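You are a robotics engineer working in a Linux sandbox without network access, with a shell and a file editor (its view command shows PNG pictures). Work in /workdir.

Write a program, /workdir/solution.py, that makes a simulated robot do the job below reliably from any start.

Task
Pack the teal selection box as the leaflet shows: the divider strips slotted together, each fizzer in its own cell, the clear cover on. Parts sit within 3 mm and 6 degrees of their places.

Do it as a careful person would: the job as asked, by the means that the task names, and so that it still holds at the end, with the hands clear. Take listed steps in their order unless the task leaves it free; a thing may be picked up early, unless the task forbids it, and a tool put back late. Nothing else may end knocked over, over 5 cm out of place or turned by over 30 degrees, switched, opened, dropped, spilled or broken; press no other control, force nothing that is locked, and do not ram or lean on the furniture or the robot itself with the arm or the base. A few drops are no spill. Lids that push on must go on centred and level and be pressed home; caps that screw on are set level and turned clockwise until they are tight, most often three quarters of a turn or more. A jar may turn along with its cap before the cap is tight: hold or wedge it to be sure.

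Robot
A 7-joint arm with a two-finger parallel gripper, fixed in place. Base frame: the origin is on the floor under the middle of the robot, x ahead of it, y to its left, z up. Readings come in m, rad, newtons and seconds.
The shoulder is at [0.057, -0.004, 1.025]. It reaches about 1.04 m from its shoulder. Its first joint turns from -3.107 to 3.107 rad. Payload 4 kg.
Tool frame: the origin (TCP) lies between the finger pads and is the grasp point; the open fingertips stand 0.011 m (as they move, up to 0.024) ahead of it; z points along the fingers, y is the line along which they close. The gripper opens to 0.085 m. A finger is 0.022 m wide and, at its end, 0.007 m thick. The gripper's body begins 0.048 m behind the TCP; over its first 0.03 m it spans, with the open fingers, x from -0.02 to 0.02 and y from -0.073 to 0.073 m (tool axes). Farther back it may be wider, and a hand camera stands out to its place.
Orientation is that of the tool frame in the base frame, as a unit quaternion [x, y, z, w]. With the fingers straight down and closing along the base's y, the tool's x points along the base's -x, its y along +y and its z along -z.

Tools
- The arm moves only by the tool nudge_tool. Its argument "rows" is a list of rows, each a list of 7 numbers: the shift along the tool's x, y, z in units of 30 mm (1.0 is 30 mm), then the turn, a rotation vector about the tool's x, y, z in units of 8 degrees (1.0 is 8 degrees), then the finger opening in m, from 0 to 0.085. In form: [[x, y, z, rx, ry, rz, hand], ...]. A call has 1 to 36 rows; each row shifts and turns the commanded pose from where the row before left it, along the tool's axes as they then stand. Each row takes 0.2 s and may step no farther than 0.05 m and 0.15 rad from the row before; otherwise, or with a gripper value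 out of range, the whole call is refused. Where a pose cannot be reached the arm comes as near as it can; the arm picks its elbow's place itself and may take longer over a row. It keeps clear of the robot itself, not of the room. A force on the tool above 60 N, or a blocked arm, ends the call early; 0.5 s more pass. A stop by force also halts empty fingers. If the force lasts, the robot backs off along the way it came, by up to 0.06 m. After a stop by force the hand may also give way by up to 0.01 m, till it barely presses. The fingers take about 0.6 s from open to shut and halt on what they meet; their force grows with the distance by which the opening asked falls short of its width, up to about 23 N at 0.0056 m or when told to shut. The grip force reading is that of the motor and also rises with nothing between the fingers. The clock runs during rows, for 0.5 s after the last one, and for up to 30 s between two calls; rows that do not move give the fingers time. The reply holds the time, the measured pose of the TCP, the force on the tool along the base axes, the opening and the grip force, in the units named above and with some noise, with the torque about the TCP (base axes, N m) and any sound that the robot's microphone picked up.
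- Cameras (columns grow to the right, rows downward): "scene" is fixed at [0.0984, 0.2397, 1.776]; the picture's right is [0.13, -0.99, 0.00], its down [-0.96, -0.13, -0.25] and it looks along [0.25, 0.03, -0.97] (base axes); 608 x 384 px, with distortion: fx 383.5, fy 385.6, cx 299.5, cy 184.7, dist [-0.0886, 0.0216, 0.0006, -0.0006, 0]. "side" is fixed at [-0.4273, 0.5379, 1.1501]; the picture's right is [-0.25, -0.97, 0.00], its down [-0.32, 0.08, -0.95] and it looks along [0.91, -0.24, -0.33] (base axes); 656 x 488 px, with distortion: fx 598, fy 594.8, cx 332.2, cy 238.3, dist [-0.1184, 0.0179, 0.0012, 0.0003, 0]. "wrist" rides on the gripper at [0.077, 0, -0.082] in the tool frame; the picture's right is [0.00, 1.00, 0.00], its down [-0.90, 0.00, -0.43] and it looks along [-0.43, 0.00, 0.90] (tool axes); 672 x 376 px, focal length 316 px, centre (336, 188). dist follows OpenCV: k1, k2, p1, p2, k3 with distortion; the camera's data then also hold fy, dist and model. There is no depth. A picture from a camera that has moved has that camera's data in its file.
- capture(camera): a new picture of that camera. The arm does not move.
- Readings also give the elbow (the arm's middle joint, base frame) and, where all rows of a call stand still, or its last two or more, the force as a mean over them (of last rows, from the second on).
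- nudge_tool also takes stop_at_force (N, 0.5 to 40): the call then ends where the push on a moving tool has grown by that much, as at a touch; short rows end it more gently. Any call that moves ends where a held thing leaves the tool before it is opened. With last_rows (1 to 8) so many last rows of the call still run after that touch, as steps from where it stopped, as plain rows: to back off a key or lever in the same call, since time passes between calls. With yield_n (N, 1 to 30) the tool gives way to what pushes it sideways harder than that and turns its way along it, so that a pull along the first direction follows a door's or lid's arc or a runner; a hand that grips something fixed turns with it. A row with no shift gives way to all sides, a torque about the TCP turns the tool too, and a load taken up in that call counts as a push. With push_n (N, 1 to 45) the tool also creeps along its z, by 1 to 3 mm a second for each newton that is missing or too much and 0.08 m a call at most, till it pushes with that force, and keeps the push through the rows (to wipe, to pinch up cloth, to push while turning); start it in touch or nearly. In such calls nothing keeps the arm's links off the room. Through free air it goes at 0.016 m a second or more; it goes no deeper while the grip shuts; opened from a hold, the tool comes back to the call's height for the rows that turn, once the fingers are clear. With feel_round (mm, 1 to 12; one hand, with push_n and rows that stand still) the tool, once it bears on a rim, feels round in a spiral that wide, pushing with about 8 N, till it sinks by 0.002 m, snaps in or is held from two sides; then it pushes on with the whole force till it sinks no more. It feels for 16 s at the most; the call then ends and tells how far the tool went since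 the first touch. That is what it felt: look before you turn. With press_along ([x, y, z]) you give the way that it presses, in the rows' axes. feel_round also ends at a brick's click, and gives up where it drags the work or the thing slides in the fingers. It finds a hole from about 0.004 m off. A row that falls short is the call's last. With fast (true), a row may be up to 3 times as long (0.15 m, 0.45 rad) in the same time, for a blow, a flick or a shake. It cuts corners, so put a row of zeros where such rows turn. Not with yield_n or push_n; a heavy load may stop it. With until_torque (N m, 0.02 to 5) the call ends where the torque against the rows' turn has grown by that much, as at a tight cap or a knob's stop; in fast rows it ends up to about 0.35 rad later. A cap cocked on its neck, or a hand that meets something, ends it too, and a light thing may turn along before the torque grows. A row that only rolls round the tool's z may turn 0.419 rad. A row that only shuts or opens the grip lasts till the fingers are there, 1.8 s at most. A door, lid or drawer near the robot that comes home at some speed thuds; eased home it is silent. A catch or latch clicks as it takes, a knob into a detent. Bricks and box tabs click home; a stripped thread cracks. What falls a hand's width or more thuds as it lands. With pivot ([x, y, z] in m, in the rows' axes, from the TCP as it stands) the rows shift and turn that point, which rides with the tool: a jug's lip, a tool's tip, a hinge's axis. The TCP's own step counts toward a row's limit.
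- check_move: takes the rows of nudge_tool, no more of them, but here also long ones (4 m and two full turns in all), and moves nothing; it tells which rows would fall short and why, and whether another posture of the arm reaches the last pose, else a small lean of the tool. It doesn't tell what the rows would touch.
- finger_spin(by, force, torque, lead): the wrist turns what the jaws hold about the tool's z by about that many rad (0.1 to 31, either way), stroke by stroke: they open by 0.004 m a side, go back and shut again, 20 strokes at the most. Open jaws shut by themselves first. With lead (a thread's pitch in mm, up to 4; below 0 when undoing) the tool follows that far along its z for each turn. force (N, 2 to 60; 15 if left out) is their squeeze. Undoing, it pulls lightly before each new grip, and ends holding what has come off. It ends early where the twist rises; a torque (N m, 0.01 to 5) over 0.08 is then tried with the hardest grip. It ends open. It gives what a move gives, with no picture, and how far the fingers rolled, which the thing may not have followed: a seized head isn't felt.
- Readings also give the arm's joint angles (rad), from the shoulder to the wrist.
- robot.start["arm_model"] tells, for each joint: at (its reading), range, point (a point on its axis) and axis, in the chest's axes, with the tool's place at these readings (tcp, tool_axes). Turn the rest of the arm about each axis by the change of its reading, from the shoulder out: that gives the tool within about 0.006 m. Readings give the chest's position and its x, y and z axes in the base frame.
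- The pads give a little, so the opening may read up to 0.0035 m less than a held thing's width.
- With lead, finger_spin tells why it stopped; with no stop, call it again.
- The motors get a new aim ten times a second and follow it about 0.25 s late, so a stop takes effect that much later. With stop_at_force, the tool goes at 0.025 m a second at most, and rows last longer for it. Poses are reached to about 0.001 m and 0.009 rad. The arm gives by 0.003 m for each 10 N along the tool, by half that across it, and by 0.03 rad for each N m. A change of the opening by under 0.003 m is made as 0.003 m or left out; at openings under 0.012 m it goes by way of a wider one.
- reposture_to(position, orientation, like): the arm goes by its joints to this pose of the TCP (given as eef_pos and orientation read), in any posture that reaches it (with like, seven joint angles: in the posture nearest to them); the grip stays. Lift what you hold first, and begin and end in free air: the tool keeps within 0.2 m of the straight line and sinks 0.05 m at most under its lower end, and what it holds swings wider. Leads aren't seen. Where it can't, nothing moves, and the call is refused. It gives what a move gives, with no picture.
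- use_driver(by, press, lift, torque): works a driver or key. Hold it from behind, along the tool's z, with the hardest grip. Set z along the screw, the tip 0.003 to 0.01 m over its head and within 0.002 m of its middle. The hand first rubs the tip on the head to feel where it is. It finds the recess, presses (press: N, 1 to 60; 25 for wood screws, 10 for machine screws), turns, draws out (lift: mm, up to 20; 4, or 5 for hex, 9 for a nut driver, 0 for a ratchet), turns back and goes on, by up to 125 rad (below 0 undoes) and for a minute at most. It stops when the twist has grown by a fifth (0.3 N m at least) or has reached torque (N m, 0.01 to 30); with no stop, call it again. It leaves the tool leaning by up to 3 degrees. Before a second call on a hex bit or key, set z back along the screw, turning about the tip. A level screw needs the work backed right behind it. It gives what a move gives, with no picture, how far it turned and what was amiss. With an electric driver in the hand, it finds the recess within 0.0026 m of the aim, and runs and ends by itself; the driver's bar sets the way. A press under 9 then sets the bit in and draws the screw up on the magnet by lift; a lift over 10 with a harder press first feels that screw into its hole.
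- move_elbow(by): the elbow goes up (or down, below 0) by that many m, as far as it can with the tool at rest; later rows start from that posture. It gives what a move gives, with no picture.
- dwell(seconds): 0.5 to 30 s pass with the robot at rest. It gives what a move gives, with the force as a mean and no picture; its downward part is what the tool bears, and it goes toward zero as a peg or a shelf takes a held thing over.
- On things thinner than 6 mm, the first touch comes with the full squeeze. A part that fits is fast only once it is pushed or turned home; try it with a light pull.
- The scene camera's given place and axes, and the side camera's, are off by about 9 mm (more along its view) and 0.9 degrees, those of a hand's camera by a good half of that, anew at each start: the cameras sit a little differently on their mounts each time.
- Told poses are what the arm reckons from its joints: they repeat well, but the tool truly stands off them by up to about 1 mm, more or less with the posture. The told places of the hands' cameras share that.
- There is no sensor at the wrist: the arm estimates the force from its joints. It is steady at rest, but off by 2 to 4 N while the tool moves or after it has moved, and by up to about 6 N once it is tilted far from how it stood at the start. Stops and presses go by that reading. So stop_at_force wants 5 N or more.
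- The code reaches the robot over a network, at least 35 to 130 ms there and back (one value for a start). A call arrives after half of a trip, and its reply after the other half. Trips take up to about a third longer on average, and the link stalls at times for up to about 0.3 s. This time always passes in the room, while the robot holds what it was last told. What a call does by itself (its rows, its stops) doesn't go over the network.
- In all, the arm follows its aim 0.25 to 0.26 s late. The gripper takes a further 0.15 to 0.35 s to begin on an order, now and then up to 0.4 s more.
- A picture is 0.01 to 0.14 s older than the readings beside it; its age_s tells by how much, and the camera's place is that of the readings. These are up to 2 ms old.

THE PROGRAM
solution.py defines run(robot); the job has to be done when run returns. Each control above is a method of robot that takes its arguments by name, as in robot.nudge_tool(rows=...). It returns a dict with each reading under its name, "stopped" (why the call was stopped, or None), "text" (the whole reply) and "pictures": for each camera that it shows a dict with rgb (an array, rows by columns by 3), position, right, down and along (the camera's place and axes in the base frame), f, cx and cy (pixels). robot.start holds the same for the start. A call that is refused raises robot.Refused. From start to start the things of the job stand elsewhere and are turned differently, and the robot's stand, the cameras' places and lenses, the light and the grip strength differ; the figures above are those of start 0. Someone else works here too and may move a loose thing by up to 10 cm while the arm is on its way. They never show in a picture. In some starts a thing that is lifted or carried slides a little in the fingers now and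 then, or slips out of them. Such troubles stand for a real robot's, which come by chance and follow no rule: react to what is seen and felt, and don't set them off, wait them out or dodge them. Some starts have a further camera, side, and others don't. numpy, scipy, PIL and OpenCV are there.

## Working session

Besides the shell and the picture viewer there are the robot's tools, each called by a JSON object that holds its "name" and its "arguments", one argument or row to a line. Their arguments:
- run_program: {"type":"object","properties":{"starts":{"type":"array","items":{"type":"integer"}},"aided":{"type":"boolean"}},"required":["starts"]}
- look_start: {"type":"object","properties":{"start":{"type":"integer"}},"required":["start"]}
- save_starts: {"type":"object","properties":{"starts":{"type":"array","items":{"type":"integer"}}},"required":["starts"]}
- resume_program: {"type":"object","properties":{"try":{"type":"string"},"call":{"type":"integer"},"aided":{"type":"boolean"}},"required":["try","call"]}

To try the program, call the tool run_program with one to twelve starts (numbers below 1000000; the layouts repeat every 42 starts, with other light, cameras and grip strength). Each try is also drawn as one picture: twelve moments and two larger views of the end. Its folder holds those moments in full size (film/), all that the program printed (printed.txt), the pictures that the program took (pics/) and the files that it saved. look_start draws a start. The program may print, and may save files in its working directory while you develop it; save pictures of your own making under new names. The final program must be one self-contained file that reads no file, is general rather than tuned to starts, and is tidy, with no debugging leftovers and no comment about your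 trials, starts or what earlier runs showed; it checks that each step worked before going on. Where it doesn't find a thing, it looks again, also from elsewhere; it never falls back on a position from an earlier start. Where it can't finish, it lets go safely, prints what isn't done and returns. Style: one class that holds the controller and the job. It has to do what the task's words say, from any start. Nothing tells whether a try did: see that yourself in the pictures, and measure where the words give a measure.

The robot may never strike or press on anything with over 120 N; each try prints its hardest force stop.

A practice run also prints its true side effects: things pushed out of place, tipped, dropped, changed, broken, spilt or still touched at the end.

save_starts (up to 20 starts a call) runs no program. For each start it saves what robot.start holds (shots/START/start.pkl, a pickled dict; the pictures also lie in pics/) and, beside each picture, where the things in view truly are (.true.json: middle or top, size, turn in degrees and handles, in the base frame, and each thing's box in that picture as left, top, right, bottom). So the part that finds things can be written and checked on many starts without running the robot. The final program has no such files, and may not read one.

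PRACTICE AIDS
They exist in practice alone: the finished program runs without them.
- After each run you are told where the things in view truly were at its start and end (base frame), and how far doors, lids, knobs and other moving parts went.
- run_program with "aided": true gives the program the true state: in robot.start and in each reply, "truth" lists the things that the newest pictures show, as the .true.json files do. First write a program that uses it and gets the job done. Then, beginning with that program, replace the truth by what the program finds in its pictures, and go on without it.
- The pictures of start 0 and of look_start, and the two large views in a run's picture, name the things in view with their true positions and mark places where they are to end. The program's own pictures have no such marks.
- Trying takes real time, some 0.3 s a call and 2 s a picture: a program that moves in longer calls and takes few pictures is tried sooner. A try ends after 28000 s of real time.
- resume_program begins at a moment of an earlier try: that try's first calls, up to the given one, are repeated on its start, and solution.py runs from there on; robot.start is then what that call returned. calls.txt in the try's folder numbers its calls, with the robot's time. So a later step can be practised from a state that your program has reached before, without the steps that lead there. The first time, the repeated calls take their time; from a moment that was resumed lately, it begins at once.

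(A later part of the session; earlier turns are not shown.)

```bash
cd /workdir; ls; ls runs | tail -30; cat dev/endacc.py; wc -l solution.py; cmp solution.py dev/solution_clean1.py && echo same
```

```text
dev
pics
runs
shots
solution.py
src
src_old1
src_old2
src_old3
src_old4
src_old5
start0
029_start1006
029_start2021
029_start2022
029_start2023
029_start2027
029_start2029
029_start2048
029_start2049
029_start2050
029_start2052
029_start2055
029_start2056
030_start2016
030_start2019
030_start2025
030_start2030
030_start2036
030_start2040
031_start154862
031_start275540
031_start310007
031_start421358
031_start502777
031_start57113
031_start619034
031_start688420
031_start733905
031_start846379
031_start90211
031_start963118
"""end accuracy by the last truth seen in an aided run"""
import sys,glob,pickle,numpy as np
sys.path.insert(0,'/workdir/dev')
from sol import *
for d in sorted(sum([glob.glob('/workdir/runs/%s_*'%a) for a in sys.argv[1:]],[])):
    L=pickle.load(open(d+'/log.pkl','rb'))['log']
    T={}; strips=[]
    for n,k,o in L:
        t=o.get('truth') if n=='capture' else None
        if not t: continue
        t=t['things'] if isinstance(t,dict) else t
        b=[x for x in t if x['name']=='selection box']
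        if not b: continue
        box=pose(*b[0]['centre'][:2],TABLE,b[0]['yaw']*DEG)
        for x in t:
            if x['name'].endswith('fizzer') or 'cover' in x['name'] and 'board' not in x['name']: T[x['name'].split()[0]]=(apply(inverse(box),x['centre']),x['yaw']-b[0]['yaw'],x['tilt'])
    out=[]
    for name,(cell,_,sym,_,_) in list(FIZZERS.items())+[('selection',((0,0),0,2,0,0))]:
        if name not in T: out.append(name+' ?'); continue
        c,y,tl=T[name]; c=c-pose(yaw=y*DEG)[:3,:3]@(0,{'heart':-1,'star':1.65}.get(name,0)*MM,0); e=np.linalg.norm(c[:2]-PITCH*cell)/MM; y=0 if name=='round' else wrap(y,360/sym)
        out.append('%s %.1f/%.0f%s'%(name[:3],e,y,' T%d'%tl if tl>1 else '')+('!!' if e>3 or abs(y)>6 else ''))
    print(d.split('/')[-1],' '.join(out))
1581 solution.py
same
```

```bash
cd /workdir; cat > dev/chk31.py <<'E'
import numpy as np
D={
310007:"497,307,-51; 468,383,-51; 502,344,-122; 532,303,-52; 565,263; 427,351,-51; 460,310,-50; 492,271,-49; 525,231,-51",
421358:"442,364,-47; 407,439,-48; 443,402,23; 479,362,-43; 516,326; 370,402,135; 406,365,-48; 441,327,-135; 476,290,-167",
57113:"410,384,126; 436,306,126; 404,346,-164; 375,390,129; 343,431; 478,337,-53; 446,378,-113; 415,421,37; 384,463,-174",
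688420:"590,349,-34; 540,414,-35; 585,386,-35; 627,356,-34; 670,327; 512,371,145; 554,341,147; 597,312,-35; 640,283,-35",
90211:"564,412,-44; 526,484,-45; 563,450,-47; 601,414,-45; 638,378; 490,448,-134; 526,411,17; 564,376,48; 601,339,136",
733905:"489,341,-42; 449,412,-42; 490,378,-113; 527,342,-44; 565,308; 415,374,-132; 453,338,78; 491,304,-41; 530,269,18",
154862:"643,323,-51; 615,398,-51; 648,360,-121; 679,318,-51; 711,279; 574,368,-139; 606,327,8; 638,287,-143; 671,246,-112",
846379:"564,410,-46; 528,485,-46; 566,448,-49; 601,409,-44; 638,373; 490,448,-136; 527,410,14; 563,373,46; 599,336,135",
275540:"485,407,-53; 460,485,-54; 490,443,93; 521,402,-54; 552,361; 417,454,-143; 448,413,127; 479,370,35; 509,330,127",
963118:"459,287,-56; 437,366,-57; 464,323,91; 494,281,-56; 524,237; 392,338,-55; 422,294,-176; 451,251,32; 479,208,-117",
502777:"565,411,-45; 528,484,-46; 565,449,-48; 601,410,-43; 638,374; 492,447,-136; 528,411,-45; 564,373,-44; 600,337,134",
619034:"537,299,-43; 498,371,-44; 537,335,-113; 573,300,-41; 613,265; 462,334,-43; 500,298,-162; 538,262,50; 577,228,-162"}
N="heart star egg round clover flower square hexagon".split(); S=[1,5,1,0,4,6,4,6]
R=lambda a:np.array([[np.cos(np.radians(a)),-np.sin(np.radians(a))],[np.sin(np.radians(a)),np.cos(np.radians(a))]])
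for s,t in D.items():
    r=[[float(v) for v in p.split(',')] for p in t.split(';')]; b=r[0]; out=[]
    for i,(n,p) in enumerate(zip(N,r[1:])):
        c=R(-b[2])@(np.array(p[:2])-b[:2]); y=p[2]-b[2] if len(p)>2 else 0
        raw=np.linalg.norm(c-[(-78,-26,26,78)[i%4],26.5 if i<4 else -26.5])
        c=c-R(y)@[0,{'heart':-1,'star':1.65}.get(n,0)]
        e=np.linalg.norm(c-[(-78,-26,26,78)[i%4],26.5 if i<4 else -26.5])
        if S[i]: q=360/S[i]; y=(y+q/2)%q-q/2
        out.append('%s %.1f(%.1f)/%+.0f%s'%(n[:3],e,raw,y,'!!' if e>3 or abs(y)>6 else ''))
    print(s,' '.join(out))
E
python3 dev/chk31.py; ls runs/031_start154862; for d in runs/031_*; do echo $d $(wc -l < $d/calls.txt) $(tail -1 $d/calls.txt | cut -c1-120); cat $d/printed.txt; done
```

```text
310007 hea 0.7(1.4)/+0 sta 1.2(0.8)/+1 egg 2.0(2.0)/-1 rou 1.7(1.7)/+0 clo 0.3(0.3)/+0 flo 0.5(0.5)/+1 squ 1.2(1.2)/+2 hex 1.4(1.4)/+0
421358 hea 0.7(1.2)/-1 sta 0.6(1.1)/-2 egg 1.1(1.1)/+4 rou 1.7(1.7)/+0 clo 1.1(1.1)/+2 flo 1.1(1.1)/-1 squ 0.7(0.7)/+2 hex 1.1(1.1)/+0
57113 hea 0.8(1.7)/+0 sta 0.4(1.4)/-2 egg 1.8(1.8)/+3 rou 0.6(0.6)/+0 clo 0.9(0.9)/+1 flo 0.9(0.9)/+1 squ 1.2(1.2)/+1 hex 1.6(1.6)/+0
688420 hea 0.5(0.6)/-1 sta 1.2(1.8)/-1 egg 0.8(0.8)/+0 rou 0.6(0.6)/+0 clo 1.5(1.5)/-1 flo 0.7(0.7)/+1 squ 0.6(0.6)/-1 hex 0.4(0.4)/-1
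90211 hea 0.7(1.3)/-1 sta 1.9(1.1)/-3 egg 1.0(1.0)/-1 rou 1.2(1.2)/+0 clo 1.0(1.0)/+0 flo 0.9(0.9)/+1 squ 1.2(1.2)/+2 hex 0.7(0.7)/+0
733905 hea 0.9(0.9)/+0 sta 1.2(2.6)/+1 egg 1.6(1.6)/-2 rou 0.6(0.6)/+0 clo 1.8(1.8)/+0 flo 1.3(1.3)/+0 squ 0.4(0.4)/+1 hex 0.8(0.8)/+0
154862 hea 2.1(2.3)/+0 sta 1.2(0.8)/+2 egg 1.8(1.8)/+0 rou 1.7(1.7)/+0 clo 1.3(1.3)/+2 flo 0.5(0.5)/-1 squ 1.2(1.2)/-2 hex 0.6(0.6)/-1
846379 hea 1.2(1.0)/+0 sta 0.3(1.3)/-3 egg 0.7(0.7)/+2 rou 1.0(1.0)/+0 clo 0.8(0.8)/+0 flo 0.3(0.3)/+0 squ 0.1(0.1)/+2 hex 0.5(0.5)/+1
275540 hea 1.6(0.8)/-1 sta 1.3(0.9)/+2 egg 0.8(0.8)/-1 rou 1.2(1.2)/+0 clo 0.7(0.7)/+0 flo 1.2(1.2)/+0 squ 0.6(0.6)/-2 hex 2.2(2.2)/+0
963118 hea 0.5(0.6)/-1 sta 0.9(2.5)/+3 egg 1.7(1.7)/+0 rou 0.6(0.6)/+0 clo 1.8(1.8)/+1 flo 0.6(0.6)/+0 squ 0.7(0.7)/-2 hex 1.7(1.7)/-1
502777 hea 0.2(1.1)/-1 sta 1.6(0.9)/-3 egg 1.8(1.8)/+2 rou 1.1(1.1)/+0 clo 1.0(1.0)/-1 flo 0.4(0.4)/+0 squ 1.1(1.1)/+1 hex 1.4(1.4)/-1
619034 hea 0.7(0.6)/-1 sta 0.7(1.5)/+2 egg 1.3(1.3)/+2 rou 0.9(0.9)/+0 clo 1.2(1.2)/+0 flo 0.7(0.7)/+1 squ 0.1(0.1)/+3 hex 1.9(1.9)/+1
calls.txt
film
film.png
pics
printed.txt
solution.py
runs/031_start154862 453 453 769.4 s nudge_tool
The box is packed.
runs/031_start275540 403 403 665.0 s nudge_tool
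The box is packed.
runs/031_start310007 362 362 576.7 s nudge_tool
The box is packed.
runs/031_start421358 371 371 579.7 s nudge_tool
The box is packed.
runs/031_start502777 462 462 777.3 s nudge_tool
The box is packed.
runs/031_start57113 363 363 616.7 s nudge_tool
The box is packed.
runs/031_start619034 482 482 796.3 s nudge_tool
The box is packed.
runs/031_start688420 378 378 630.7 s nudge_tool
The box is packed.
runs/031_start733905 383 383 612.6 s nudge_tool
The box is packed.
runs/031_start846379 382 382 612.4 s nudge_tool
The box is packed.
runs/031_start90211 375 375 636.2 s nudge_tool
The box is packed.
runs/031_start963118 342 342 564.6 s nudge_tool
The box is packed.
```

```bash
cd /workdir; head -40 runs/031_start154862/calls.txt | cut -c1-250; sed -n 1,400p solution.py
```

```text
1 0.1 s capture
2 2.5 s move_elbow
3 5.3 s nudge_tool
4 8.1 s nudge_tool
5 8.1 s capture
6 11.0 s nudge_tool
7 11.1 s capture
8 13.6 s nudge_tool
9 13.7 s capture
10 15.7 s nudge_tool
11 15.7 s capture
12 19.1 s nudge_tool
13 19.2 s capture
14 21.4 s nudge_tool
15 21.4 s capture
16 24.7 s nudge_tool
17 27.7 s nudge_tool
18 27.7 s capture
19 29.0 s move_elbow
20 30.5 s nudge_tool
21 30.5 s capture
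22 32.6 s nudge_tool
23 32.6 s capture
24 36.0 s nudge_tool
25 36.1 s capture
26 41.6 s nudge_tool
27 41.7 s capture
28 42.9 s nudge_tool
29 42.9 s capture
30 43.7 s nudge_tool
31 45.5 s nudge_tool
32 46.8 s nudge_tool
33 48.2 s nudge_tool
34 51.1 s nudge_tool
35 51.2 s capture
36 52.4 s nudge_tool
37 52.4 s capture
38 53.2 s nudge_tool
39 59.8 s nudge_tool
40 66.4 s nudge_tool
"""Pack the selection box: slot the dividers in, fill the cells, put the cover on.

Everything is found with the hand camera, whose mount is first calibrated on the box.
Poses are 4x4 matrices in the base frame, lengths are in metres.
"""
from contextlib import suppress
from functools import partial
from itertools import product
from types import SimpleNamespace

import cv2
import numpy as np
from scipy.optimize import least_squares
from scipy.spatial.transform import Rotation

MM = 0.001
DEG = np.pi / 180
UP = np.array([0.0, 0.0, 1.0])

# The table top, and heights above it: of the boards, of free passage, and of the hand for a wide view.
TABLE = 0.74
BOARD = 0.0075
CLEAR, CLEAR_OF_FIZZERS = 0.068, 0.048
SURVEY, SURVEY_LADEN = 0.42, 0.26

# Openings of the fingers, and the cost of a pose that the arm cannot take.
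WIDE, SCOOP, NARROW = 0.085, 0.044, 0.012
HOPELESS = 100

# The hand camera's nominal place and axes (right, down, along) in the tool frame.
CAMERA = np.array([[0, -0.90283, -0.43, 0.077],
                   [1, 0, 0, 0],
                   [0, -0.43, 0.90283, -0.0817],
                   [0, 0, 0, 1]])

# The box: origin on the table under its middle, label on the -y wall.
TRAY = np.array([0.107, 0.056])
RIM, PLINTH, FLOOR = 0.028, 0.008, 0.004
PITCH = np.array([0.052, 0.053])

# The strips in the leaflet's order: origin in the middle of the top edge.
# Their length, where they stand in the rack, and their place in the box (x, turn in degrees).
LONG, SHORT, STRIP_HEIGHT, STRIP_THICK = 0.206, 0.104, 0.022, 0.003
STRIPS = {"long strip": (LONG, (0, 0), (0, 0)),
          "middle strip": (SHORT, (-0.061, -0.023), (0, 90)),
          "left strip": (SHORT, (0.061, -0.023), (-PITCH[0], 90)),
          "right strip": (SHORT, (0, -0.046), (PITCH[0], 90))}

# What the fingers have to keep off as they take a strip, as blocks in the rack's frame and in the box's.
RACK_BLOCKS = [[(-0.12, -0.062, -0.04), (0.12, 0.14, -STRIP_HEIGHT)]] + [
    np.add([(-0.008, -0.006, -0.04), (0.008, 0.006, -0.014)], (x + side * 0.375 * length, y, 0))
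    for length, (x, y), _ in STRIPS.values() for side in (1, -1)]
BOX_BLOCKS = [[(-1, -1, -0.02), (1, 1, 0)], [(*-TRAY, -0.02), (*TRAY, FLOOR)]] + [
    np.sort(np.multiply([(*inner, -0.02), (*TRAY + out, top)], (side, side, 1)), axis=0)
    for inner in (TRAY * (-1, 1) - 0.004, TRAY * (1, -1) - 0.004)
    for out, top in ((0, RIM), (0.005, PLINTH)) for side in (1, -1)]

# The fizzers in the leaflet's order: origin in the middle, axes as the box's once packed.
# Their cell, colour (as chroma), symmetry, the line to close the fingers along, and how far
# they turn as the fingers open (both in degrees).
FIZZERS = {"heart": ((-1.5, 0.5), (0.35, 0.15), 1, 90, -4),
           "star": ((-0.5, 0.5), (0.06, -0.54), 5, 90, 0),
           "egg": ((0.5, 0.5), (-0.27, 0.27), 1, 0, 0),
           "round": ((1.5, 0.5), (0.3, -0.31), 12, 0, 0),
           "clover": ((-1.5, -0.5), (-0.34, -0.235), 4, 45, 0),
           "flower": ((-0.5, -0.5), (0.105, 0.36), 6, 0, -3),
           "square": ((0.5, -0.5), (0.55, 0.02), 4, 0, 0),
           "hexagon": ((1.5, -0.5), (-0.02, 0.01), 6, 0, 0)}
TALL = 0.032
SET_DOWN_LEANS = np.array([-20, 10, 55]) * DEG

# The cover: origin in the middle of its lower edge, with a ribbon across and a bow on top.
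COVER = np.array([0.11, 0.059])
COVER_HEIGHT, RIBBON, BOW = 0.0352, 0.005, 0.018

# The leaflet: origin in the middle of its lower edge, leaning back along +y.
LEAFLET_WIDTH, LEAFLET_SLOPE = 0.42, 54 * DEG


def pose(x=0.0, y=0.0, z=0.0, yaw=0.0):
    c, s = np.cos(yaw), np.sin(yaw)
    return np.array([[c, -s, 0, x], [s, c, 0, y], [0, 0, 1, z], [0, 0, 0, 1]], float)


def turn(rotvec):
    out = np.eye(4)
    out[:3, :3] = cv2.Rodrigues(np.array(rotvec, float))[0]
    return out


def rotvec(frame):
    return Rotation.from_matrix(frame[:3, :3]).as_rotvec()


def inverse(frame):
    out = np.eye(4)
    out[:3, :3] = frame[:3, :3].T
    out[:3, 3] = -out[:3, :3] @ frame[:3, 3]
    return out


def apply(frame, points):
    return np.asarray(points, float) @ frame[:3, :3].T + frame[:3, 3]


def shifted(frame, by):
    out = frame.copy()
    out[:3, 3] += by
    return out


def nudged(frame, step):
    """The frame shifted by step[:3] and turned about its origin by step[3:], in base axes."""
    out = turn(step[3:]) @ frame
    out[:3, 3] = frame[:3, 3] + step[:3]
    return out


def wrap(angle, period=2 * np.pi):
    return (angle + period / 2) % period - period / 2


def yaw_of(frame):
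    return np.arctan2(frame[1, 0], frame[0, 0])


def tilt_of(frame):
    return np.arccos(np.clip(frame[2, 2], -1, 1))


def hand_pose(point, heading, lean=0.0):
    """Fingers down at a point, the camera looking along the heading."""
    return pose(*point, heading) @ np.diag([-1.0, 1, -1, 1]) @ turn([0, lean, 0])


def righted(tool, most):
    """The tool's pose with no more than this lean."""
    axis, lean = np.cross(UP, tool[:3, 2]), np.arccos(np.clip(-tool[2, 2], -1, 1))
    return tool if lean <= most else nudged(tool, np.r_[0, 0, 0, axis / np.sin(lean) * (lean - most)])


def heading_of(tool):
    ahead = np.cross(tool[:3, 1], UP) - tool[:3, 0]
    return np.arctan2(ahead[1], ahead[0])


def finger_reach(opening):
    """How far the fingertips stand ahead of the TCP."""
    return np.sqrt(0.057 ** 2 - (opening / 2 - 0.005) ** 2) - 0.0325


def pinch(along, depth, lean, width):
    """The tool's pose with the fingers shut to a width, their tips down to a depth, leaning along x."""
    return hand_pose((along, 0, depth + 0.011 * np.sin(lean)), 0, lean) @ pose(z=-finger_reach(width))


def rolled(angle):
    """A strip's roll about its middle line."""
    return pose(z=-STRIP_HEIGHT / 2) @ turn([angle, 0, 0]) @ pose(z=STRIP_HEIGHT / 2)


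def hand_blocks(opening):
    """The hand as blocks in the tool frame, each by two opposite corners."""
    tip, half = finger_reach(opening), opening / 2
    side = np.array([[(-0.011, half, tip - 0.036), (0.011, half + 0.007, tip)],
                     [(-0.013, 0, -0.048), (0.013, half + 0.022, tip - 0.04)],
                     [(-0.02, 0, -0.078), (0.02, 0.06 + 0.3 * half, -0.048)],
                     [(-0.058, 0, -0.11), (0.1, 0.02, -0.075)],
                     [(0.04, 0, -0.15), (0.09, 0.045, -0.13)],
                     [(-0.04, 0, -0.2), (0.04, 0.04, -0.09)],
                     [(-0.04, 0, -0.32), (0.04, 0.04, -0.26)]])
    return np.sort(np.vstack([side, side * [1, -1, 1]]), axis=1)


def corners(blocks):
    return np.asarray(blocks)[..., grid(*[(0, 1)] * 3), (0, 1, 2)].reshape(-1, 3)


def gap(points, frame, blocks):
    """The least distance from points to blocks that are given in a frame; below zero inside."""
    local, blocks = apply(inverse(frame), points)[:, None], np.reshape(blocks, (-1, 2, 3))
    beyond = np.maximum(blocks[:, 0] - local, local - blocks[:, 1])
    return (np.linalg.norm(np.maximum(beyond, 0), axis=2) + np.minimum(beyond.max(2), 0)).min()


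def grid(*axes):
    return np.stack(np.meshgrid(*axes, indexing="ij"), -1).reshape(-1, len(axes))


def ramp(value, low, high):
    return np.clip((value - low) / (high - low), 0, 1)


def sample(image, pixels):
    pixels = pixels.astype(np.float32)
    return cv2.remap(image, pixels[..., 0], pixels[..., 1], cv2.INTER_LINEAR)


def segments(lines):
    """Points, tangents and outward directions along (start, end, outward, count) lines."""
    parts = [(np.linspace(a, b, n), np.tile(np.subtract(b, a), (n, 1)), np.tile(out, (n, 1)))
             for a, b, out, n in lines]
    return [np.vstack(column).astype(float) for column in zip(*parts)]


def box_sides(half, low, high, eye, axes=(0, 1)):
    """The lines that bound a block as seen from a point: the foot of near sides, the top of far ones."""
    lines = []
    for axis, side in grid(axes, (1, -1)):
        out, span = np.eye(3)[axis] * side, np.eye(3)[1 - axis] * max(half[1 - axis] - 0.004, 0.0007)
        middle = out * half[axis] + UP * (low if eye @ out > half[axis] else high)
        lines.append((middle - span, middle + span, out, 6 + int(half[1 - axis] / 0.0026)))
    return segments(lines)


def block_outline(block, eye):
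    """The edges of a block that bound it as seen from a point."""
    lines = []
    for axis, first, second in grid(range(3), (0, 1), (0, 1)):
        sides, along = np.roll((0, first, second), axis), np.eye(3)[axis]
        start, span, out = block[sides, (0, 1, 2)], along * (block[1] - block[0]), (2 * sides - 1) * (1 - along)
        if np.sum(out * (eye - start) > 0) == 1:
            lines.append((start + span * 0.04, start + span * 0.96, out, 4 + int(span.sum() / 0.006)))
    return segments(lines)


# Each cue gives, for colours, a signal that falls across the thing's outline, and how much
# a colour looks like the thing.
def teal_cue(rgb, least=0.02):
    r, g, b = np.moveaxis(rgb, -1, 0)
    return (g + b) / 2 - r, ramp((np.minimum(g, b) - r) / (r + g + b + 12), least, least + 0.07)


def white_cue(rgb):
    low, high = rgb.min(-1), rgb.max(-1)
    return low, ramp((high - low) / (high + 8), 0.32, 0.18) * ramp(low, 35, 60)


def haze_cue(rgb):
    return rgb[..., 2], np.ones(rgb.shape[:-1])


def contrast(rgb):
    """Colours along a line, with shading played down."""
    grey = rgb.mean(-1, keepdims=True)
    return (rgb - 0.67 * grey) * 110 / (grey.mean(-2, keepdims=True) + 30)


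def chroma(rgb):
    logs = np.log(np.maximum(rgb, 0) + 10)
    return logs[..., ::2] - logs[..., 1:2]


def enclosure(rgb):
    """For each cell of a plan view, the share of directions in which an edge lies 6 to 13 cells away."""
    slopes, light = np.stack(np.gradient(rgb, axis=(0, 1)), -1), cv2.blur(rgb.mean(2), (9, 9)) + 20
    offsets, total = np.moveaxis(np.mgrid[-13:14, -13:14], 0, -1), 0
    for angle in np.arange(12) * 30 * DEG:
        out, across = pose(yaw=angle)[:2, :2]
        spoke = (offsets @ out > 6) & (np.abs(offsets @ across) < 0.7)
        edge = ramp(np.linalg.norm(slopes @ out, axis=2) / light, 0.06, 0.16)
        total = total + cv2.dilate(edge, spoke.astype(np.uint8), borderValue=0) / 12
    return cv2.GaussianBlur(total, (0, 0), 1)


def fizzer_outline(name):
    t = np.arange(60) * 6 * DEG
    sin, cos = np.sin(t), np.cos(t)
    if name == "heart":
        return np.c_[18.3 * sin ** 3, 1.9 + 1.145 * np.cos(np.outer(t, (1, 2, 3, 4))) @ (13, -5, -2, -1)] * MM
    if name == "egg":
        return np.c_[15 * sin * (1 - 0.16 * cos), 18.9 * cos] * MM
    radius = {"star": 15.7 + 4.25 * np.cos(5 * t), "round": 17.4, "clover": 15.8 + 3 * np.cos(4 * t),
              "flower": 15.75 + 2.7 * np.cos(6 * t), "square": 15.45 / (sin ** 6 + cos ** 6) ** (1 / 6),
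              "hexagon": 16.9 / np.cos(t % (60 * DEG) - 30 * DEG)}[name]
    return np.c_[radius * sin, radius * cos] * MM


def fizzer_rings(name):
    """The outline at the flat foot, and at three heights of the rounded top."""
    outline = fizzer_outline(name)
    return np.array([np.c_[outline * scale, np.full(len(outline), TALL / 2 - depth)]
                     for depth, scale in ((TALL, 1), (0.0055, 1), (0.0018, 0.93), (0, 0.79))])


class Packer:
    """Moves the arm, measures the parts by fitting their outlines to pictures, and does the job step by step."""

    def __init__(self, robot):
        self.robot = robot
        self.reading = robot.start
        self.opening = WIDE
        model = robot.start["arm_model"]
        joints = np.array(model["point"])
        self.shoulder = np.r_[joints[0, :2], joints[1, 2]] + robot.start["chest position"]
        self.links = np.linalg.norm(joints[[3, 5]] - joints[[1, 3]], axis=1)
        self.hand_length = np.linalg.norm(joints[5] - model["tcp"])

        self.mount, self.bias, self.white = np.zeros(6), np.zeros(3), np.zeros(2)
        self.aimed = self.tool
        self.box = self.leaflet = self.rack = None
        self.part = self.held = None
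        self.strips = [self.new_part(name, corners([(-0.5, -0.5, -1), (0.5, 0.5, 0)]) * (length, STRIP_THICK, STRIP_HEIGHT),
                                     pose(x, 0, FLOOR + STRIP_HEIGHT, yaw * DEG), 2, self.seek_strip,
                                     play=(0.003, 0.001, 0, 0, 0, 0.01), length=length, rack=rack)
                       for name, (length, rack, (x, yaw)) in STRIPS.items()]
        self.fizzers = [self.new_part(name + " fizzer", fizzer_rings(name).reshape(-1, 3),
                                      pose(*PITCH * cell, FLOOR + TALL / 2), symmetry, self.seek_fizzer,
                                      shape=name, colour=np.array(colour), closing=closing * DEG, twist=twist * DEG, spot=None)
                        for name, (cell, colour, symmetry, closing, twist) in FIZZERS.items()]
        self.cover = self.new_part("cover", corners([(*-COVER, 0), (*COVER, COVER_HEIGHT)]), pose(z=PLINTH), 2,
                                   self.seek_cover, play=(0.002, 0.001, 0.002, 0.01, 0.03, 0.02))

    @staticmethod
    def new_part(name, points, place, symmetry, seek, **more):
        """A part: its hull, its place in the box, the turns that leave it alike, and how its outline is sought."""
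        turns = [pose(yaw=2 * np.pi * k / symmetry) for k in range(symmetry)]
        return SimpleNamespace(name=name, points=points, place=place, turns=turns, seek=seek,
                               frame=None, packed=False, misses=[], **more)

    # ------------------------------------------------------------------ the arm

    @property
    def tool(self):
        out = np.eye(4)
        out[:3, :3] = Rotation.from_quat(self.reading["orientation"]).as_matrix()
        out[:3, 3] = self.reading["eef_pos"] + self.bias
        return out

    def stretch(self, tool):
        """From the shoulder to the wrist."""
        return apply(tool, (0, 0, -self.hand_length)) - self.shoulder

    def spare_reach(self, tool):
        return self.links.sum() - np.linalg.norm(self.stretch(tool))

    def wrist(self, tool):
        """How far the wrist is bent down, and how far it is rolled, at a pose with the elbow up."""
        (upper, fore), stretch = self.links, self.stretch(tool)
        length, side = np.linalg.norm(stretch), np.cross(UP, stretch) / np.hypot(*stretch[:2])
        droop = np.arccos(np.clip((length ** 2 + fore ** 2 - upper ** 2) / (2 * length * fore), -1, 1))
        forearm = apply(turn(side * droop), stretch / length)
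        axis = np.cross(forearm, tool[:3, 2])
        return np.arctan2(axis @ side, forearm @ tool[:3, 2]), np.arctan2(axis @ tool[:3, 0], -axis @ tool[:3, 1])

    def strain(self, tool):
        """A cost that grows as a pose nears the ends of the arm's reach or of the wrist's range."""
        spare = min(map(self.spare_reach, (tool, tool @ pose(z=-0.05), shifted(tool, UP * 0.04))))
        bend, roll = np.abs(np.subtract(self.wrist(tool), (68 * DEG, 0)))
        return (0.3 * roll + 4 * ramp(roll, 140 * DEG, 170 * DEG)
                + 2 * ramp(spare, 0.02, 0.008) + 3 * ramp(bend, 35 * DEG, 46 * DEG)
                + HOPELESS * (ramp(spare, 0.008, 0.002) + ramp(bend, 46 * DEG, 56 * DEG) + ramp(spare, 0.4, 0.5)))

    def back_gap(self, points):
        """How far points are from the leaflet and from the things that stand beside it."""
        if self.leaflet is None:
            return np.inf
        half = LEAFLET_WIDTH / 2
        return min(gap(points, self.leaflet @ turn([LEAFLET_SLOPE, 0, 0]), [(-half, 0, -0.04), (half, 0.33, 0)]),
                   gap(points, self.leaflet, [(0.33, 0.01, -0.1), (0.8, 0.4, 0.15), (-0.8, 0.01, -0.1), (-0.33, 0.4, 0.02)]))

    def crowding(self, tool, opening, part):
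        """A cost that grows as the hand comes near anything but this part, or near a grasp that missed it."""
        blocks = hand_blocks(opening)
        hand = apply(tool, corners(blocks))
        below = min(hand[:, 2].min() - TABLE - BOARD, gap(hand, self.box, [(*-TRAY, 0), (*TRAY, RIM)]))
        beside = [self.back_gap(hand)] + [gap([other.spot], tool, blocks) - 0.021 for other in self.fizzers
                                          if other is not part and other.spot is not None]
        if self.cover is not part and self.cover.frame is not None:
            beside += [gap(hand, self.cover.frame, self.cover.points[[0, -1]]),
                       gap(apply(self.cover.frame, self.cover.points), tool, blocks)]
        missed = sum(np.abs((tool - miss) * (1, 1, 1, 50)).max() < 0.25 for miss in part.misses)
        return (3000 * (self.snags(tool, opening, part) if part in self.strips else max(0.0008 - below, 0))
                + 2000 * max(0.001 - min(beside), 0) + 2 * ramp(min(beside), 0.008, 0.001) + 3 * missed)

    def turn_to(self, goal):
        """The turn about the vertical that takes the hand to a pose within the wrist's range."""
        tool, roll = self.tool, self.reading["joint angles"][6]
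        short = wrap(heading_of(goal) - heading_of(tool))
        end = roll + wrap(self.wrist(tool)[1] - roll) + short
        end += wrap(self.wrist(goal)[1] - end)
        return short - 2 * np.pi * np.sign(end) if abs(end) > 185 * DEG else short

    def untwist(self):
        """Gets the arm out of a posture with the shoulder or the wrist turned over, which leaves its joints no room."""
        joints, stretch = self.reading["joint angles"], self.stretch(self.tool)
        bearing = np.arctan2(stretch[1], stretch[0])
        if joints[1] < 0 and abs(wrap(joints[0] - bearing)) > 1.2 or abs(joints[4]) > 2.2:
            self.move(shifted(self.tool, UP * max(TABLE + 0.15 - self.tool[2, 3], 0)))
            free = hand_pose((0.48 * np.cos(bearing), 0.48 * np.sin(bearing), TABLE + 0.32), bearing - np.pi)
            self.move(shifted(self.tool, free[:3, 3] - self.tool[:3, 3]))
            with suppress(self.robot.Refused):
                self.reading = self.robot.reposture_to(position=free[:3, 3].tolist(),
                                                       orientation=Rotation.from_matrix(free[:3, :3]).as_quat().tolist(),
                                                       like=[float(bearing), 0.3, 0, 1.5, 0, 1.3, 0])
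            self.aimed = self.tool

    def raise_elbow(self):
        """Brings the elbow back up if it has swung to a side."""
        stretch, elbow = self.stretch(self.tool), self.reading["elbow"] - self.shoulder
```

```bash
cd /workdir; sed -n 400,800p solution.py
```

```text
        stretch, elbow = self.stretch(self.tool), self.reading["elbow"] - self.shoulder
        side = np.cross(UP, stretch) / np.hypot(*stretch[:2])
        if abs(elbow @ side) > max(0.35 * elbow @ np.cross(stretch, side) / np.linalg.norm(stretch), 0.04):
            self.reading = self.robot.move_elbow(by=0.4)

    def line(self, start, goal, step, spin=None):
        """Poses along a straight line, drawn in where the arm would be stretched out."""
        spin = wrap(heading_of(goal) - heading_of(start)) if spin is None else spin
        rest = rotvec(inverse(pose(yaw=spin) @ start) @ goal)
        shift = goal[:3, 3] - start[:3, 3]
        count = int(max(np.linalg.norm(shift) / step, (abs(spin) + np.linalg.norm(rest)) / 0.14)) + 1
        way = []
        for share in np.arange(1, count + 1) / count:
            now = pose(yaw=spin * share) @ start @ turn(rest * share)
            now[:3, 3] = start[:3, 3] + shift * share
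            way.append(shifted(now, self.stretch(now) * (1.5, 1.5, 0) * min(self.spare_reach(now) - 0.005, 0)))
        return way

    def follow(self, way, **options):
        """Takes the tool through these poses; false if it was stopped or fell short."""
        for first in range(0, len(way), 30):
            rows = []
            for now in way[first:first + 30]:
                delta, self.aimed = inverse(self.aimed) @ now, now
                count = int(max(np.linalg.norm(delta[:3, 3]) / 0.049, np.linalg.norm(rotvec(delta)) / 0.149)) + 1
                rows += [[*(delta[:3, 3] / 0.03 / count), *(rotvec(delta) / (8 * DEG) / count), self.opening]] * count
            self.reading = self.robot.nudge_tool(rows=np.array(rows[:36], float).tolist(), **options)
            error = np.r_[self.tool[:3, 3] - self.aimed[:3, 3], rotvec(self.tool @ inverse(self.aimed))]
            if self.reading["stopped"] or np.linalg.norm(error[:3]) > 0.006 or np.linalg.norm(error[3:]) > 0.05:
                self.aimed = self.tool
                return False
        if not options:
            self.aimed = nudged(self.aimed, 0.4 * error)
        return True

    def move(self, *goals, step=0.02, **options):
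        way = [self.aimed]
        for goal in goals:
            way += self.line(way[-1], goal, step)
        return self.follow(way[1:], **options)

    def travel(self, goal, step=0.035):
        """Up until the hand and its load pass over everything, across with the turn that the wrist allows, and down."""
        self.untwist()
        start, spin = self.aimed, self.turn_to(goal)
        clear = CLEAR_OF_FIZZERS if self.part in self.fizzers else CLEAR
        points = corners(hand_blocks(self.opening))
        if self.part is not None:
            points = np.vstack([points, apply(self.held, self.part.points)])
        for top in min(start[2, 3], goal[2, 3]) + np.arange(35) * 0.01:
            high, over = (shifted(end, UP * max(top - end[2, 3], 0)) for end in (start, goal))
            ends = [righted(end, 25 * DEG) if abs(spin) > 20 * DEG else end for end in (high, over)]
            across = self.line(high, ends[0], step)[:-1] + self.line(*ends, step, spin) + self.line(ends[1], over, step)
            swept = np.vstack([apply(tool, points) for tool in [high] + across])
            if swept[:, 2].min() > TABLE + clear and self.back_gap(swept) > 0.006:
                break
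        legs = [list(leg) for leg in np.array_split(across, int(abs(spin) / (100 * DEG)) + 1)]
        if top > start[2, 3] + MM:
            legs[0] = self.line(start, high, step / 2) + legs[0]
        if top > goal[2, 3] + MM:
            legs[-1] += self.line(over, goal, step / 2)
            legs[-1] += legs[-1][-1:]
        for leg in legs:
            self.raise_elbow()
            if not self.follow(leg):
                return False
        return True

    def grip(self, opening):
        """Takes the fingers to an opening; gives the width at which they come to rest."""
        self.opening = float(np.clip(opening, 0, WIDE))
        for _ in range(3):
            self.reading = self.robot.nudge_tool(rows=[[0] * 6 + [self.opening]] * 2)
            if not self.reading["stopped"]:
                break
            self.aimed = self.tool
        return self.reading["grip_width"]

    # ------------------------------------------------------------------ the cameras

    def look(self, camera="wrist"):
        picture = self.robot.capture(camera=camera)["pictures"][camera]
        view = self.view_of(picture)
        if camera == "wrist":
            view.tool = view.told @ inverse(CAMERA)
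            view.opening = self.reading["grip_width"]
            self.bias = view.tool[:3, 3] - self.reading["eef_pos"]
            self.mask_fingers(view)
        return view

    @staticmethod
    def view_of(picture):
        told = np.eye(4)
        u, _, v = np.linalg.svd(np.array([picture["right"], picture["down"], picture["along"]]).T)
        told[:3, :3], told[:3, 3] = u @ v, picture["position"]
        rgb = np.asarray(picture["rgb"], np.float32)
        return SimpleNamespace(rgb=rgb, told=told, tool=None, free=np.ones(rgb.shape[:2], np.float32),
                               focal=np.array([picture["f"], picture.get("fy", picture["f"])]),
                               centre=np.array([picture["cx"], picture["cy"]]) - 0.5,
                               dist=picture.get("dist"))

    def eye(self, view, mount=None):
        if view.tool is None:
            return view.told
        return view.tool @ nudged(CAMERA, self.mount if mount is None else mount)

    def project(self, view, points, mount=None):
        seen = apply(inverse(self.eye(view, mount)), points)
        flat = seen[..., :2] / np.maximum(seen[..., 2:], MM)
        if view.dist is not None:
            square = np.minimum((flat ** 2).sum(-1, keepdims=True), 1.5)
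            flat = flat * (1 + view.dist[0] * square + view.dist[1] * square ** 2)
        return flat * view.focal + view.centre

    def blank(self, view, points, margin, free=None):
        hull = cv2.convexHull(np.clip(self.project(view, points), -4000, 4000).astype(np.int32))
        free = view.free if free is None else free
        cv2.fillConvexPoly(free, hull, 0)
        cv2.polylines(free, [hull], True, 0, 2 * margin)

    def mask_fingers(self, view):
        tip, half = finger_reach(view.opening), view.opening / 2
        margin = 3 if self.mount.any() else 18
        for side in (1, -1):
            pad = grid([-0.011, 0.011], [half, half + 0.008], [tip, tip - 0.04])
            link = grid([-0.016, 0.016], [half, half + 0.035], [tip - 0.038, -0.05])
            for part in (pad, link):
                self.blank(view, apply(view.tool, part * [1, side, 1]), margin)
        cv2.rectangle(view.free, (0, 0), view.free.shape[::-1], 0, 6)

    def aim(self, point, distance, heading, lean=0.0, aside=0.0):
        """The tool pose from which a point is seen from this far, tipped and raised as reach and room ask."""
        tool = hand_pose((0, 0, 0), heading, lean)
        tool = shifted(tool, -apply(tool @ CAMERA, (-aside, -0.08 * distance, distance)))
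        axis = np.cross(point, UP) / np.hypot(*point[:2])
        for tip in sorted(np.arange(-15, 20) * 0.04, key=abs):
            goal = shifted(turn(axis * tip) @ tool, point)
            hand = apply(goal, corners(hand_blocks(WIDE)))
            lift = max(TABLE + CLEAR - hand[:, 2].min(), 0)
            while self.back_gap(hand + UP * lift) < 0.012:
                lift += 0.01
            goal = shifted(goal, UP * lift)
            if self.spare_reach(goal) > 0.012 and self.wrist(goal)[0] > 0.2:
                break
        return goal

    def plan_view(self, view, middle, half, height, cell):
        """The picture laid on a level plane: colours, where they are known, and each cell's place."""
        steps = np.arange(-half, half, cell)
        places = grid(middle[0] + steps, middle[1] + steps, [TABLE + height]).reshape(len(steps), -1, 3)
        pixels = self.project(view, places)
        return sample(view.rgb, pixels), sample(view.free, pixels), places

    @staticmethod
    def match(scores, places, patches, yaws):
        """Best score and pose of a pattern of (x, y, half length, half width, weight) patches."""
        cell = places[1, 0, 0] - places[0, 0, 0]
        size = int(max(np.hypot(abs(x) + a, abs(y) + b) for x, y, a, b, _ in patches) / cell) + 2
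        steps = np.arange(-size, size + 1) * cell
        best = (-np.inf, None)
        for yaw in yaws:
            local = grid(steps, steps) @ pose(yaw=yaw)[:2, :2]
            kernel = 0
            for x, y, a, b, weight in patches:
                inside = ramp(np.abs(local - (x, y)) - (a, b), cell / 2, -cell / 2).prod(1)
                kernel = kernel + weight * inside / inside.sum()
            response = cv2.filter2D(scores.astype(np.float32), -1, kernel.reshape(len(steps), -1),
                                    borderType=cv2.BORDER_CONSTANT)
            peak = np.unravel_index(response.argmax(), response.shape)
            if response[peak] > best[0]:
                best = (response[peak], pose(*places[peak], yaw))
        return best

    def edges(self, view, frame, outline, cue, reach, unlike=0.0):
        """Seeks a thing's outline across each of its points: points, pixels, normals, found, in view.

        The more unlike is asked for, the less an edge counts that has the thing's colour on both sides."""
        points, tangents, outward = outline
        at = self.project(view, apply(frame, points))
        along = self.project(view, apply(frame, points + 1e-3 * tangents)) - at
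        along /= np.linalg.norm(along, axis=1, keepdims=True) + 1e-12
        normal = along[:, ::-1] * (1, -1)
        away = self.project(view, apply(frame, points + 1e-4 * outward)) - at
        normal *= np.where((normal * away).sum(1, keepdims=True) < 0, -1, 1)
        steps = np.arange(-reach - 3, reach + 3.1, 0.5)
        line = at[:, None] + steps[:, None] * normal[:, None]
        signal, like = cue(sum(sample(view.rgb, line + side * along[:, None]) for side in (-1.5, 0, 1.5)) / 3)
        fall = signal[:, :-2] - signal[:, 2:]
        if fall.ndim == 3:
            fall = np.linalg.norm(fall, axis=2)
        like = np.maximum(like[:, :-12], like[:, 3:-9]) * (1 - unlike * np.minimum(like[:, 12:], like[:, 9:-3]))
        score = np.sqrt(np.maximum(fall[:, 5:-5], 0)) * like * sample(view.free, line[:, 6:-6])
        each = np.arange(len(points))[:, None]
        peak = (score * (1 - 0.4 * (steps[6:-6] / reach) ** 2)).argmax(1)[:, None]
        near = peak + 5 + np.arange(-3, 4)
        weight = np.maximum(fall[each, near] - 0.5 * fall[each, peak + 5], 0) + 1e-9
        offset = (weight * steps[near + 1]).sum(1) / weight.sum(1)
        found = score[each, peak][:, 0] > 1.8
        return points, at + offset[:, None] * normal, normal, found, sample(view.free, at[:, None])[:, 0] > 0.5

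    def fit(self, views, start, seek, freedom, reaches, axes=None):
        """Fits a pose to the edges that seek finds; freedom is the doubt along and about the axes.

        Gives the pose and the share of the outline in view that lies on an edge."""
        frame, total = start, np.zeros(6)
        basis = np.kron(np.eye(2), (start if axes is None else axes)[:3, :3]) * np.maximum(freedom, 1e-9)
        for reach in reaches:
            found = [(view, *seek(view, frame, reach)) for view in views]
            scale = max(reach / 4, 0.6)
            for _ in range(3):
                matrix, vector, agree = np.eye(6), -total, []
                for view, points, pixels, normals, weight, visible in found:
                    eye, points = self.eye(view), apply(frame, points)
                    seen = apply(inverse(eye), points)
                    flat = seen[:, :2] / np.maximum(seen[:, 2:], MM)
                    error = ((flat * view.focal + view.centre - pixels) * normals).sum(1)
                    slope = np.c_[normals, -(normals * flat).sum(1)] @ eye[:3, :3].T
                    slope *= view.focal[0] / np.maximum(seen[:, 2:], MM)
                    slope = np.c_[slope, np.cross(points - frame[:3, 3], slope)] @ basis
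                    agree.append((weight * ramp(np.abs(error), 1.8, 0.8))[visible])
                    weight = weight * visible / (scale ** 2 + error ** 2 + error ** 4 / (3 * scale) ** 2)
                    matrix = matrix + slope.T @ (slope * weight[:, None])
                    vector = vector - slope.T @ (weight * error)
                total = total + np.linalg.solve(matrix, vector)
                frame = nudged(start, basis @ total)
        agree = np.concatenate(agree)
        return frame, agree.sum() / max(len(agree), 20)

    # ------------------------------------------------------------------ the box and the leaflet

    def balanced(self, rgb):
        return rgb * np.exp(-np.insert(self.white, 1, 0))

    def box_cue(self, rgb):
        """Teal, which is paler when seen through the held cover."""
        return teal_cue(self.balanced(rgb), -0.02) if self.part is self.cover else teal_cue(rgb)

    def seek_box(self, view, frame, reach):
        eye = apply(inverse(frame), self.eye(view)[:3, 3])
        return self.edges(view, frame, box_sides(TRAY, PLINTH, RIM, eye), self.box_cue, reach, 0.7)

    def spot_box(self, view, middle, half):
        rgb, free, places = self.plan_view(view, middle, half, RIM, 0.004)
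        a, b = TRAY
        patches = [(0, s * (b - 0.006), a, 0.005, 0.3) for s in (1, -1)]
        patches += [(s * (a - 0.006), 0, 0.005, b, 0.2) for s in (1, -1)]
        patches += [(0, s * (b + 0.016), a, 0.005, -0.5) for s in (1, -1)]
        patches += [(s * (a + 0.016), 0, 0.005, b, -0.5) for s in (1, -1)]
        score, frame = self.match(self.box_cue(rgb)[1] * free, places, patches, np.arange(0, 180, 4) * DEG)
        return score, shifted(frame, -UP * RIM)

    def fit_box(self, view, start, doubt=0.01):
        reaches = (14, 8, 4, 3) if doubt > 0.003 else (5, 3, 3)
        return self.fit([view], start, self.seek_box, (doubt, doubt, 0, 0, 0, 8 * doubt), reaches)

    def survey(self, point):
        """A picture from high over a point."""
        heading = np.arctan2(point[1], point[0]) - np.pi if self.leaflet is None else yaw_of(self.leaflet) - np.pi / 2
        tool = hand_pose((point[0], point[1], TABLE + (SURVEY if self.part is None else SURVEY_LADEN)), heading, 0.25)
        self.travel(shifted(tool, -0.02 * tool[:3, 0]))
        return self.look()

    def find_box(self):
        """Seeks the box where it was last, or where the fixed camera sees teal, then all round."""
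        if self.box is None:
            hint = self.spot_box(self.look("scene"), (0.3, 0.3), 0.7)[1][:3, 3]
        else:
            hint = self.box[:3, 3]
        bearing = np.arctan2(hint[1], hint[0])
        others = [0.6 * np.array([np.cos(bearing + a), np.sin(bearing + a)]) for a in (0, 0.6, -0.6, 1.2, -1.2)]
        for point in [hint[:2] * min(1, 0.72 / np.linalg.norm(hint[:2]))] + others:
            view = self.survey(point)
            score, frame = self.spot_box(view, point, 0.5)
            if score > 0.45:
                frame, share = self.fit_box(view, frame)
                if share > 0.4:
                    if self.box is not None and np.cos(yaw_of(frame) - yaw_of(self.box)) < 0:
                        frame = frame @ pose(yaw=np.pi)
                    self.box = frame
                    return view
        raise RuntimeError("the box was not found")

    def find_leaflet(self, view):
        """Finds the leaflet's lower edge, and takes the camera's white from its paper."""
        rgb, free, places = self.plan_view(view, self.box[:2, 3], 0.4, 0, 0.004)
        half = LEAFLET_WIDTH / 2
        patches = [(0, 0.012, half - 0.004, 0.01, 1), (0, -0.008, half, 0.005, -1)]
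        patches += [(s * (half + 0.016), 0.006, 0.008, 0.006, -0.2) for s in (1, -1)]
        facing = np.arctan2(self.box[1, 3], self.box[0, 3]) - np.pi / 2
        score, frame = self.match(white_cue(rgb)[1] * free, places, patches, facing + np.arange(-45, 46) * DEG)
        if score > 0.4:
            self.leaflet = frame
            sheet = grid(np.linspace(-half, half, 60), np.linspace(0.003, 0.1, 20), [0])
            pixels = self.project(view, apply(frame @ turn([LEAFLET_SLOPE, 0, 0]), sheet))[None]
            paper = sample(view.rgb, pixels)
            self.white = np.median(chroma(paper[white_cue(paper)[1] * sample(view.free, pixels) > 0.5]), axis=0)
        return score > 0.4

    def calibrate(self):
        """Finds how the camera sits on its mount, from views of the box with the hand turned."""
        facing = yaw_of(self.leaflet) - np.pi / 2
        views, frames = [], []
        for spin, distance, lean, aside in ((0, 0.3, 0.2, 0.14), (0, 0.3, 0.2, -0.14), (0, 0.18, 0, 0),
                                            (-85, 0.28, 0.2, 0.14), (-85, 0.28, 0.2, -0.14),
                                            (85, 0.21, 0.35, 0), (85, 0.23, 0, 0)):
            self.travel(self.aim(self.box[:3, 3] + UP * RIM, distance, facing + spin * DEG, lean, aside))
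            views.append(self.look())
            frames.append(self.fit([views[-1]], self.box, self.seek_box, (0.01, 0.01, 0.005, 0, 0, 0.05), (20, 10, 5))[0])
        box = self.box
        for reach in (5, 4, 3, 3):
            found = [self.seek_box(view, frame, reach) for view, frame in zip(views, frames)]

            def errors(q):
                frame = pose(q[6], q[7], TABLE, q[8])
                return np.concatenate([((self.project(view, apply(frame, points), q[:6]) - pixels) * normals).sum(1)[ok & seen]
                                       for view, (points, pixels, normals, ok, seen) in zip(views, found)])

            start = np.r_[self.mount, box[:2, 3], yaw_of(box)]
            q = least_squares(errors, start, x_scale=0.01, loss="soft_l1", f_scale=0.4).x
            self.mount, box = q[:6], pose(q[6], q[7], TABLE, q[8])
            frames = [box] * len(views)
        shares = [self.fit([view], box, self.seek_box, np.zeros(6), (3,))[1] for view in views]
        if min(shares) < 0.55:
            self.mount = np.zeros(6)
            return False
        self.box = box
        return True

    def read_label(self):
        """Turns the box's frame so that the label is on its -y wall."""
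        nearer = 0 if self.box[:2, 1] @ self.box[:2, 3] > 0 else np.pi
        for flip in (nearer, nearer + np.pi):
            frame = self.box @ pose(yaw=flip)
            options = [self.aim(frame[:3, 3], 0.3, yaw_of(frame) + a, 0, -0.15 * np.cos(a)) for a in (0, np.pi)]
            self.travel(min(options, key=lambda tool: abs(self.turn_to(tool))))
            view = self.look()
            frame, share = self.fit_box(view, frame)
            label = grid(np.linspace(-0.025, 0.025, 20), [-TRAY[1]], np.linspace(0.015, 0.022, 4))
            teal = teal_cue(sample(view.rgb, self.project(view, apply(frame, label))[None]))[1].mean()
            if share > 0.5 and teal < 0.5:
                self.box = frame
                return True
        return False

    def watch_box(self, view, close=False):
        """Updates the box's pose from a picture; false if it isn't where it was.

        A close picture may show too little of the box, and then only serves to refine its pose."""
        frame, share = self.fit_box(view, self.box, 0.001)
        if share < 0.8 and not close:
            other, other_share = self.fit_box(view, self.box)
            if other_share > share + 0.05:
                frame, share = other, other_share
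        if share > 0.5:
            self.box = frame
        return share > 0.5 or close

    def take_stock(self):
        """Finds the box and the leaflet, and calibrates the hand camera."""
        for _ in range(3):
            view = self.find_box()
            if not self.find_leaflet(view) and not self.find_leaflet(self.survey(self.box[:2, 3] * 1.1)):
                continue
            if self.calibrate() and self.read_label():
                return
        raise RuntimeError("the box and the leaflet could not be measured")

    # ------------------------------------------------------------------ taking and carrying a part

    def refit(self, part, views, start, freedom, reaches, axes=None):
        return self.fit(views, start, partial(part.seek, part), freedom, reaches, axes)

    def descend(self, part, grasp):
        """Comes down on a grasp; false if something is in the way."""
        self.move(grasp @ pose(z=-0.02))
        self.move(grasp, grasp, step=0.004, stop_at_force=8)
        self.held = inverse(self.tool) @ part.frame
        self.held[1, 3] = (inverse(grasp) @ part.frame)[1, 3]
        return np.linalg.norm(self.tool[:3, 3] - grasp[:3, 3]) < 0.003

    def take(self, part, grasp, width):
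        """Grips a part and lifts it; false if it isn't in the fingers then."""
        opening = self.opening
        if not (self.descend(part, grasp) and max(width - 0.006, MM) < self.grip(0) < width + 0.004):
            part.misses.append(grasp)
            self.release(opening)
            return False
        self.part = part
        self.move(shifted(self.aimed, UP * 0.015), step=0.005)
        return self.holding()

    def holding(self):
        """Whether the part is still in the fingers; if it isn't, notes where it left them."""
        if self.part is not None and self.reading["stopped"]:
            self.grip(0)
        if self.part is not None and self.reading["grip_width"] < MM:
            self.part.frame, self.part = self.tool @ self.held, None
        return self.part is not None

    def carry(self, goal, move):
        """Moves a held part, going on after a stop; false if it is lost on the way."""
```

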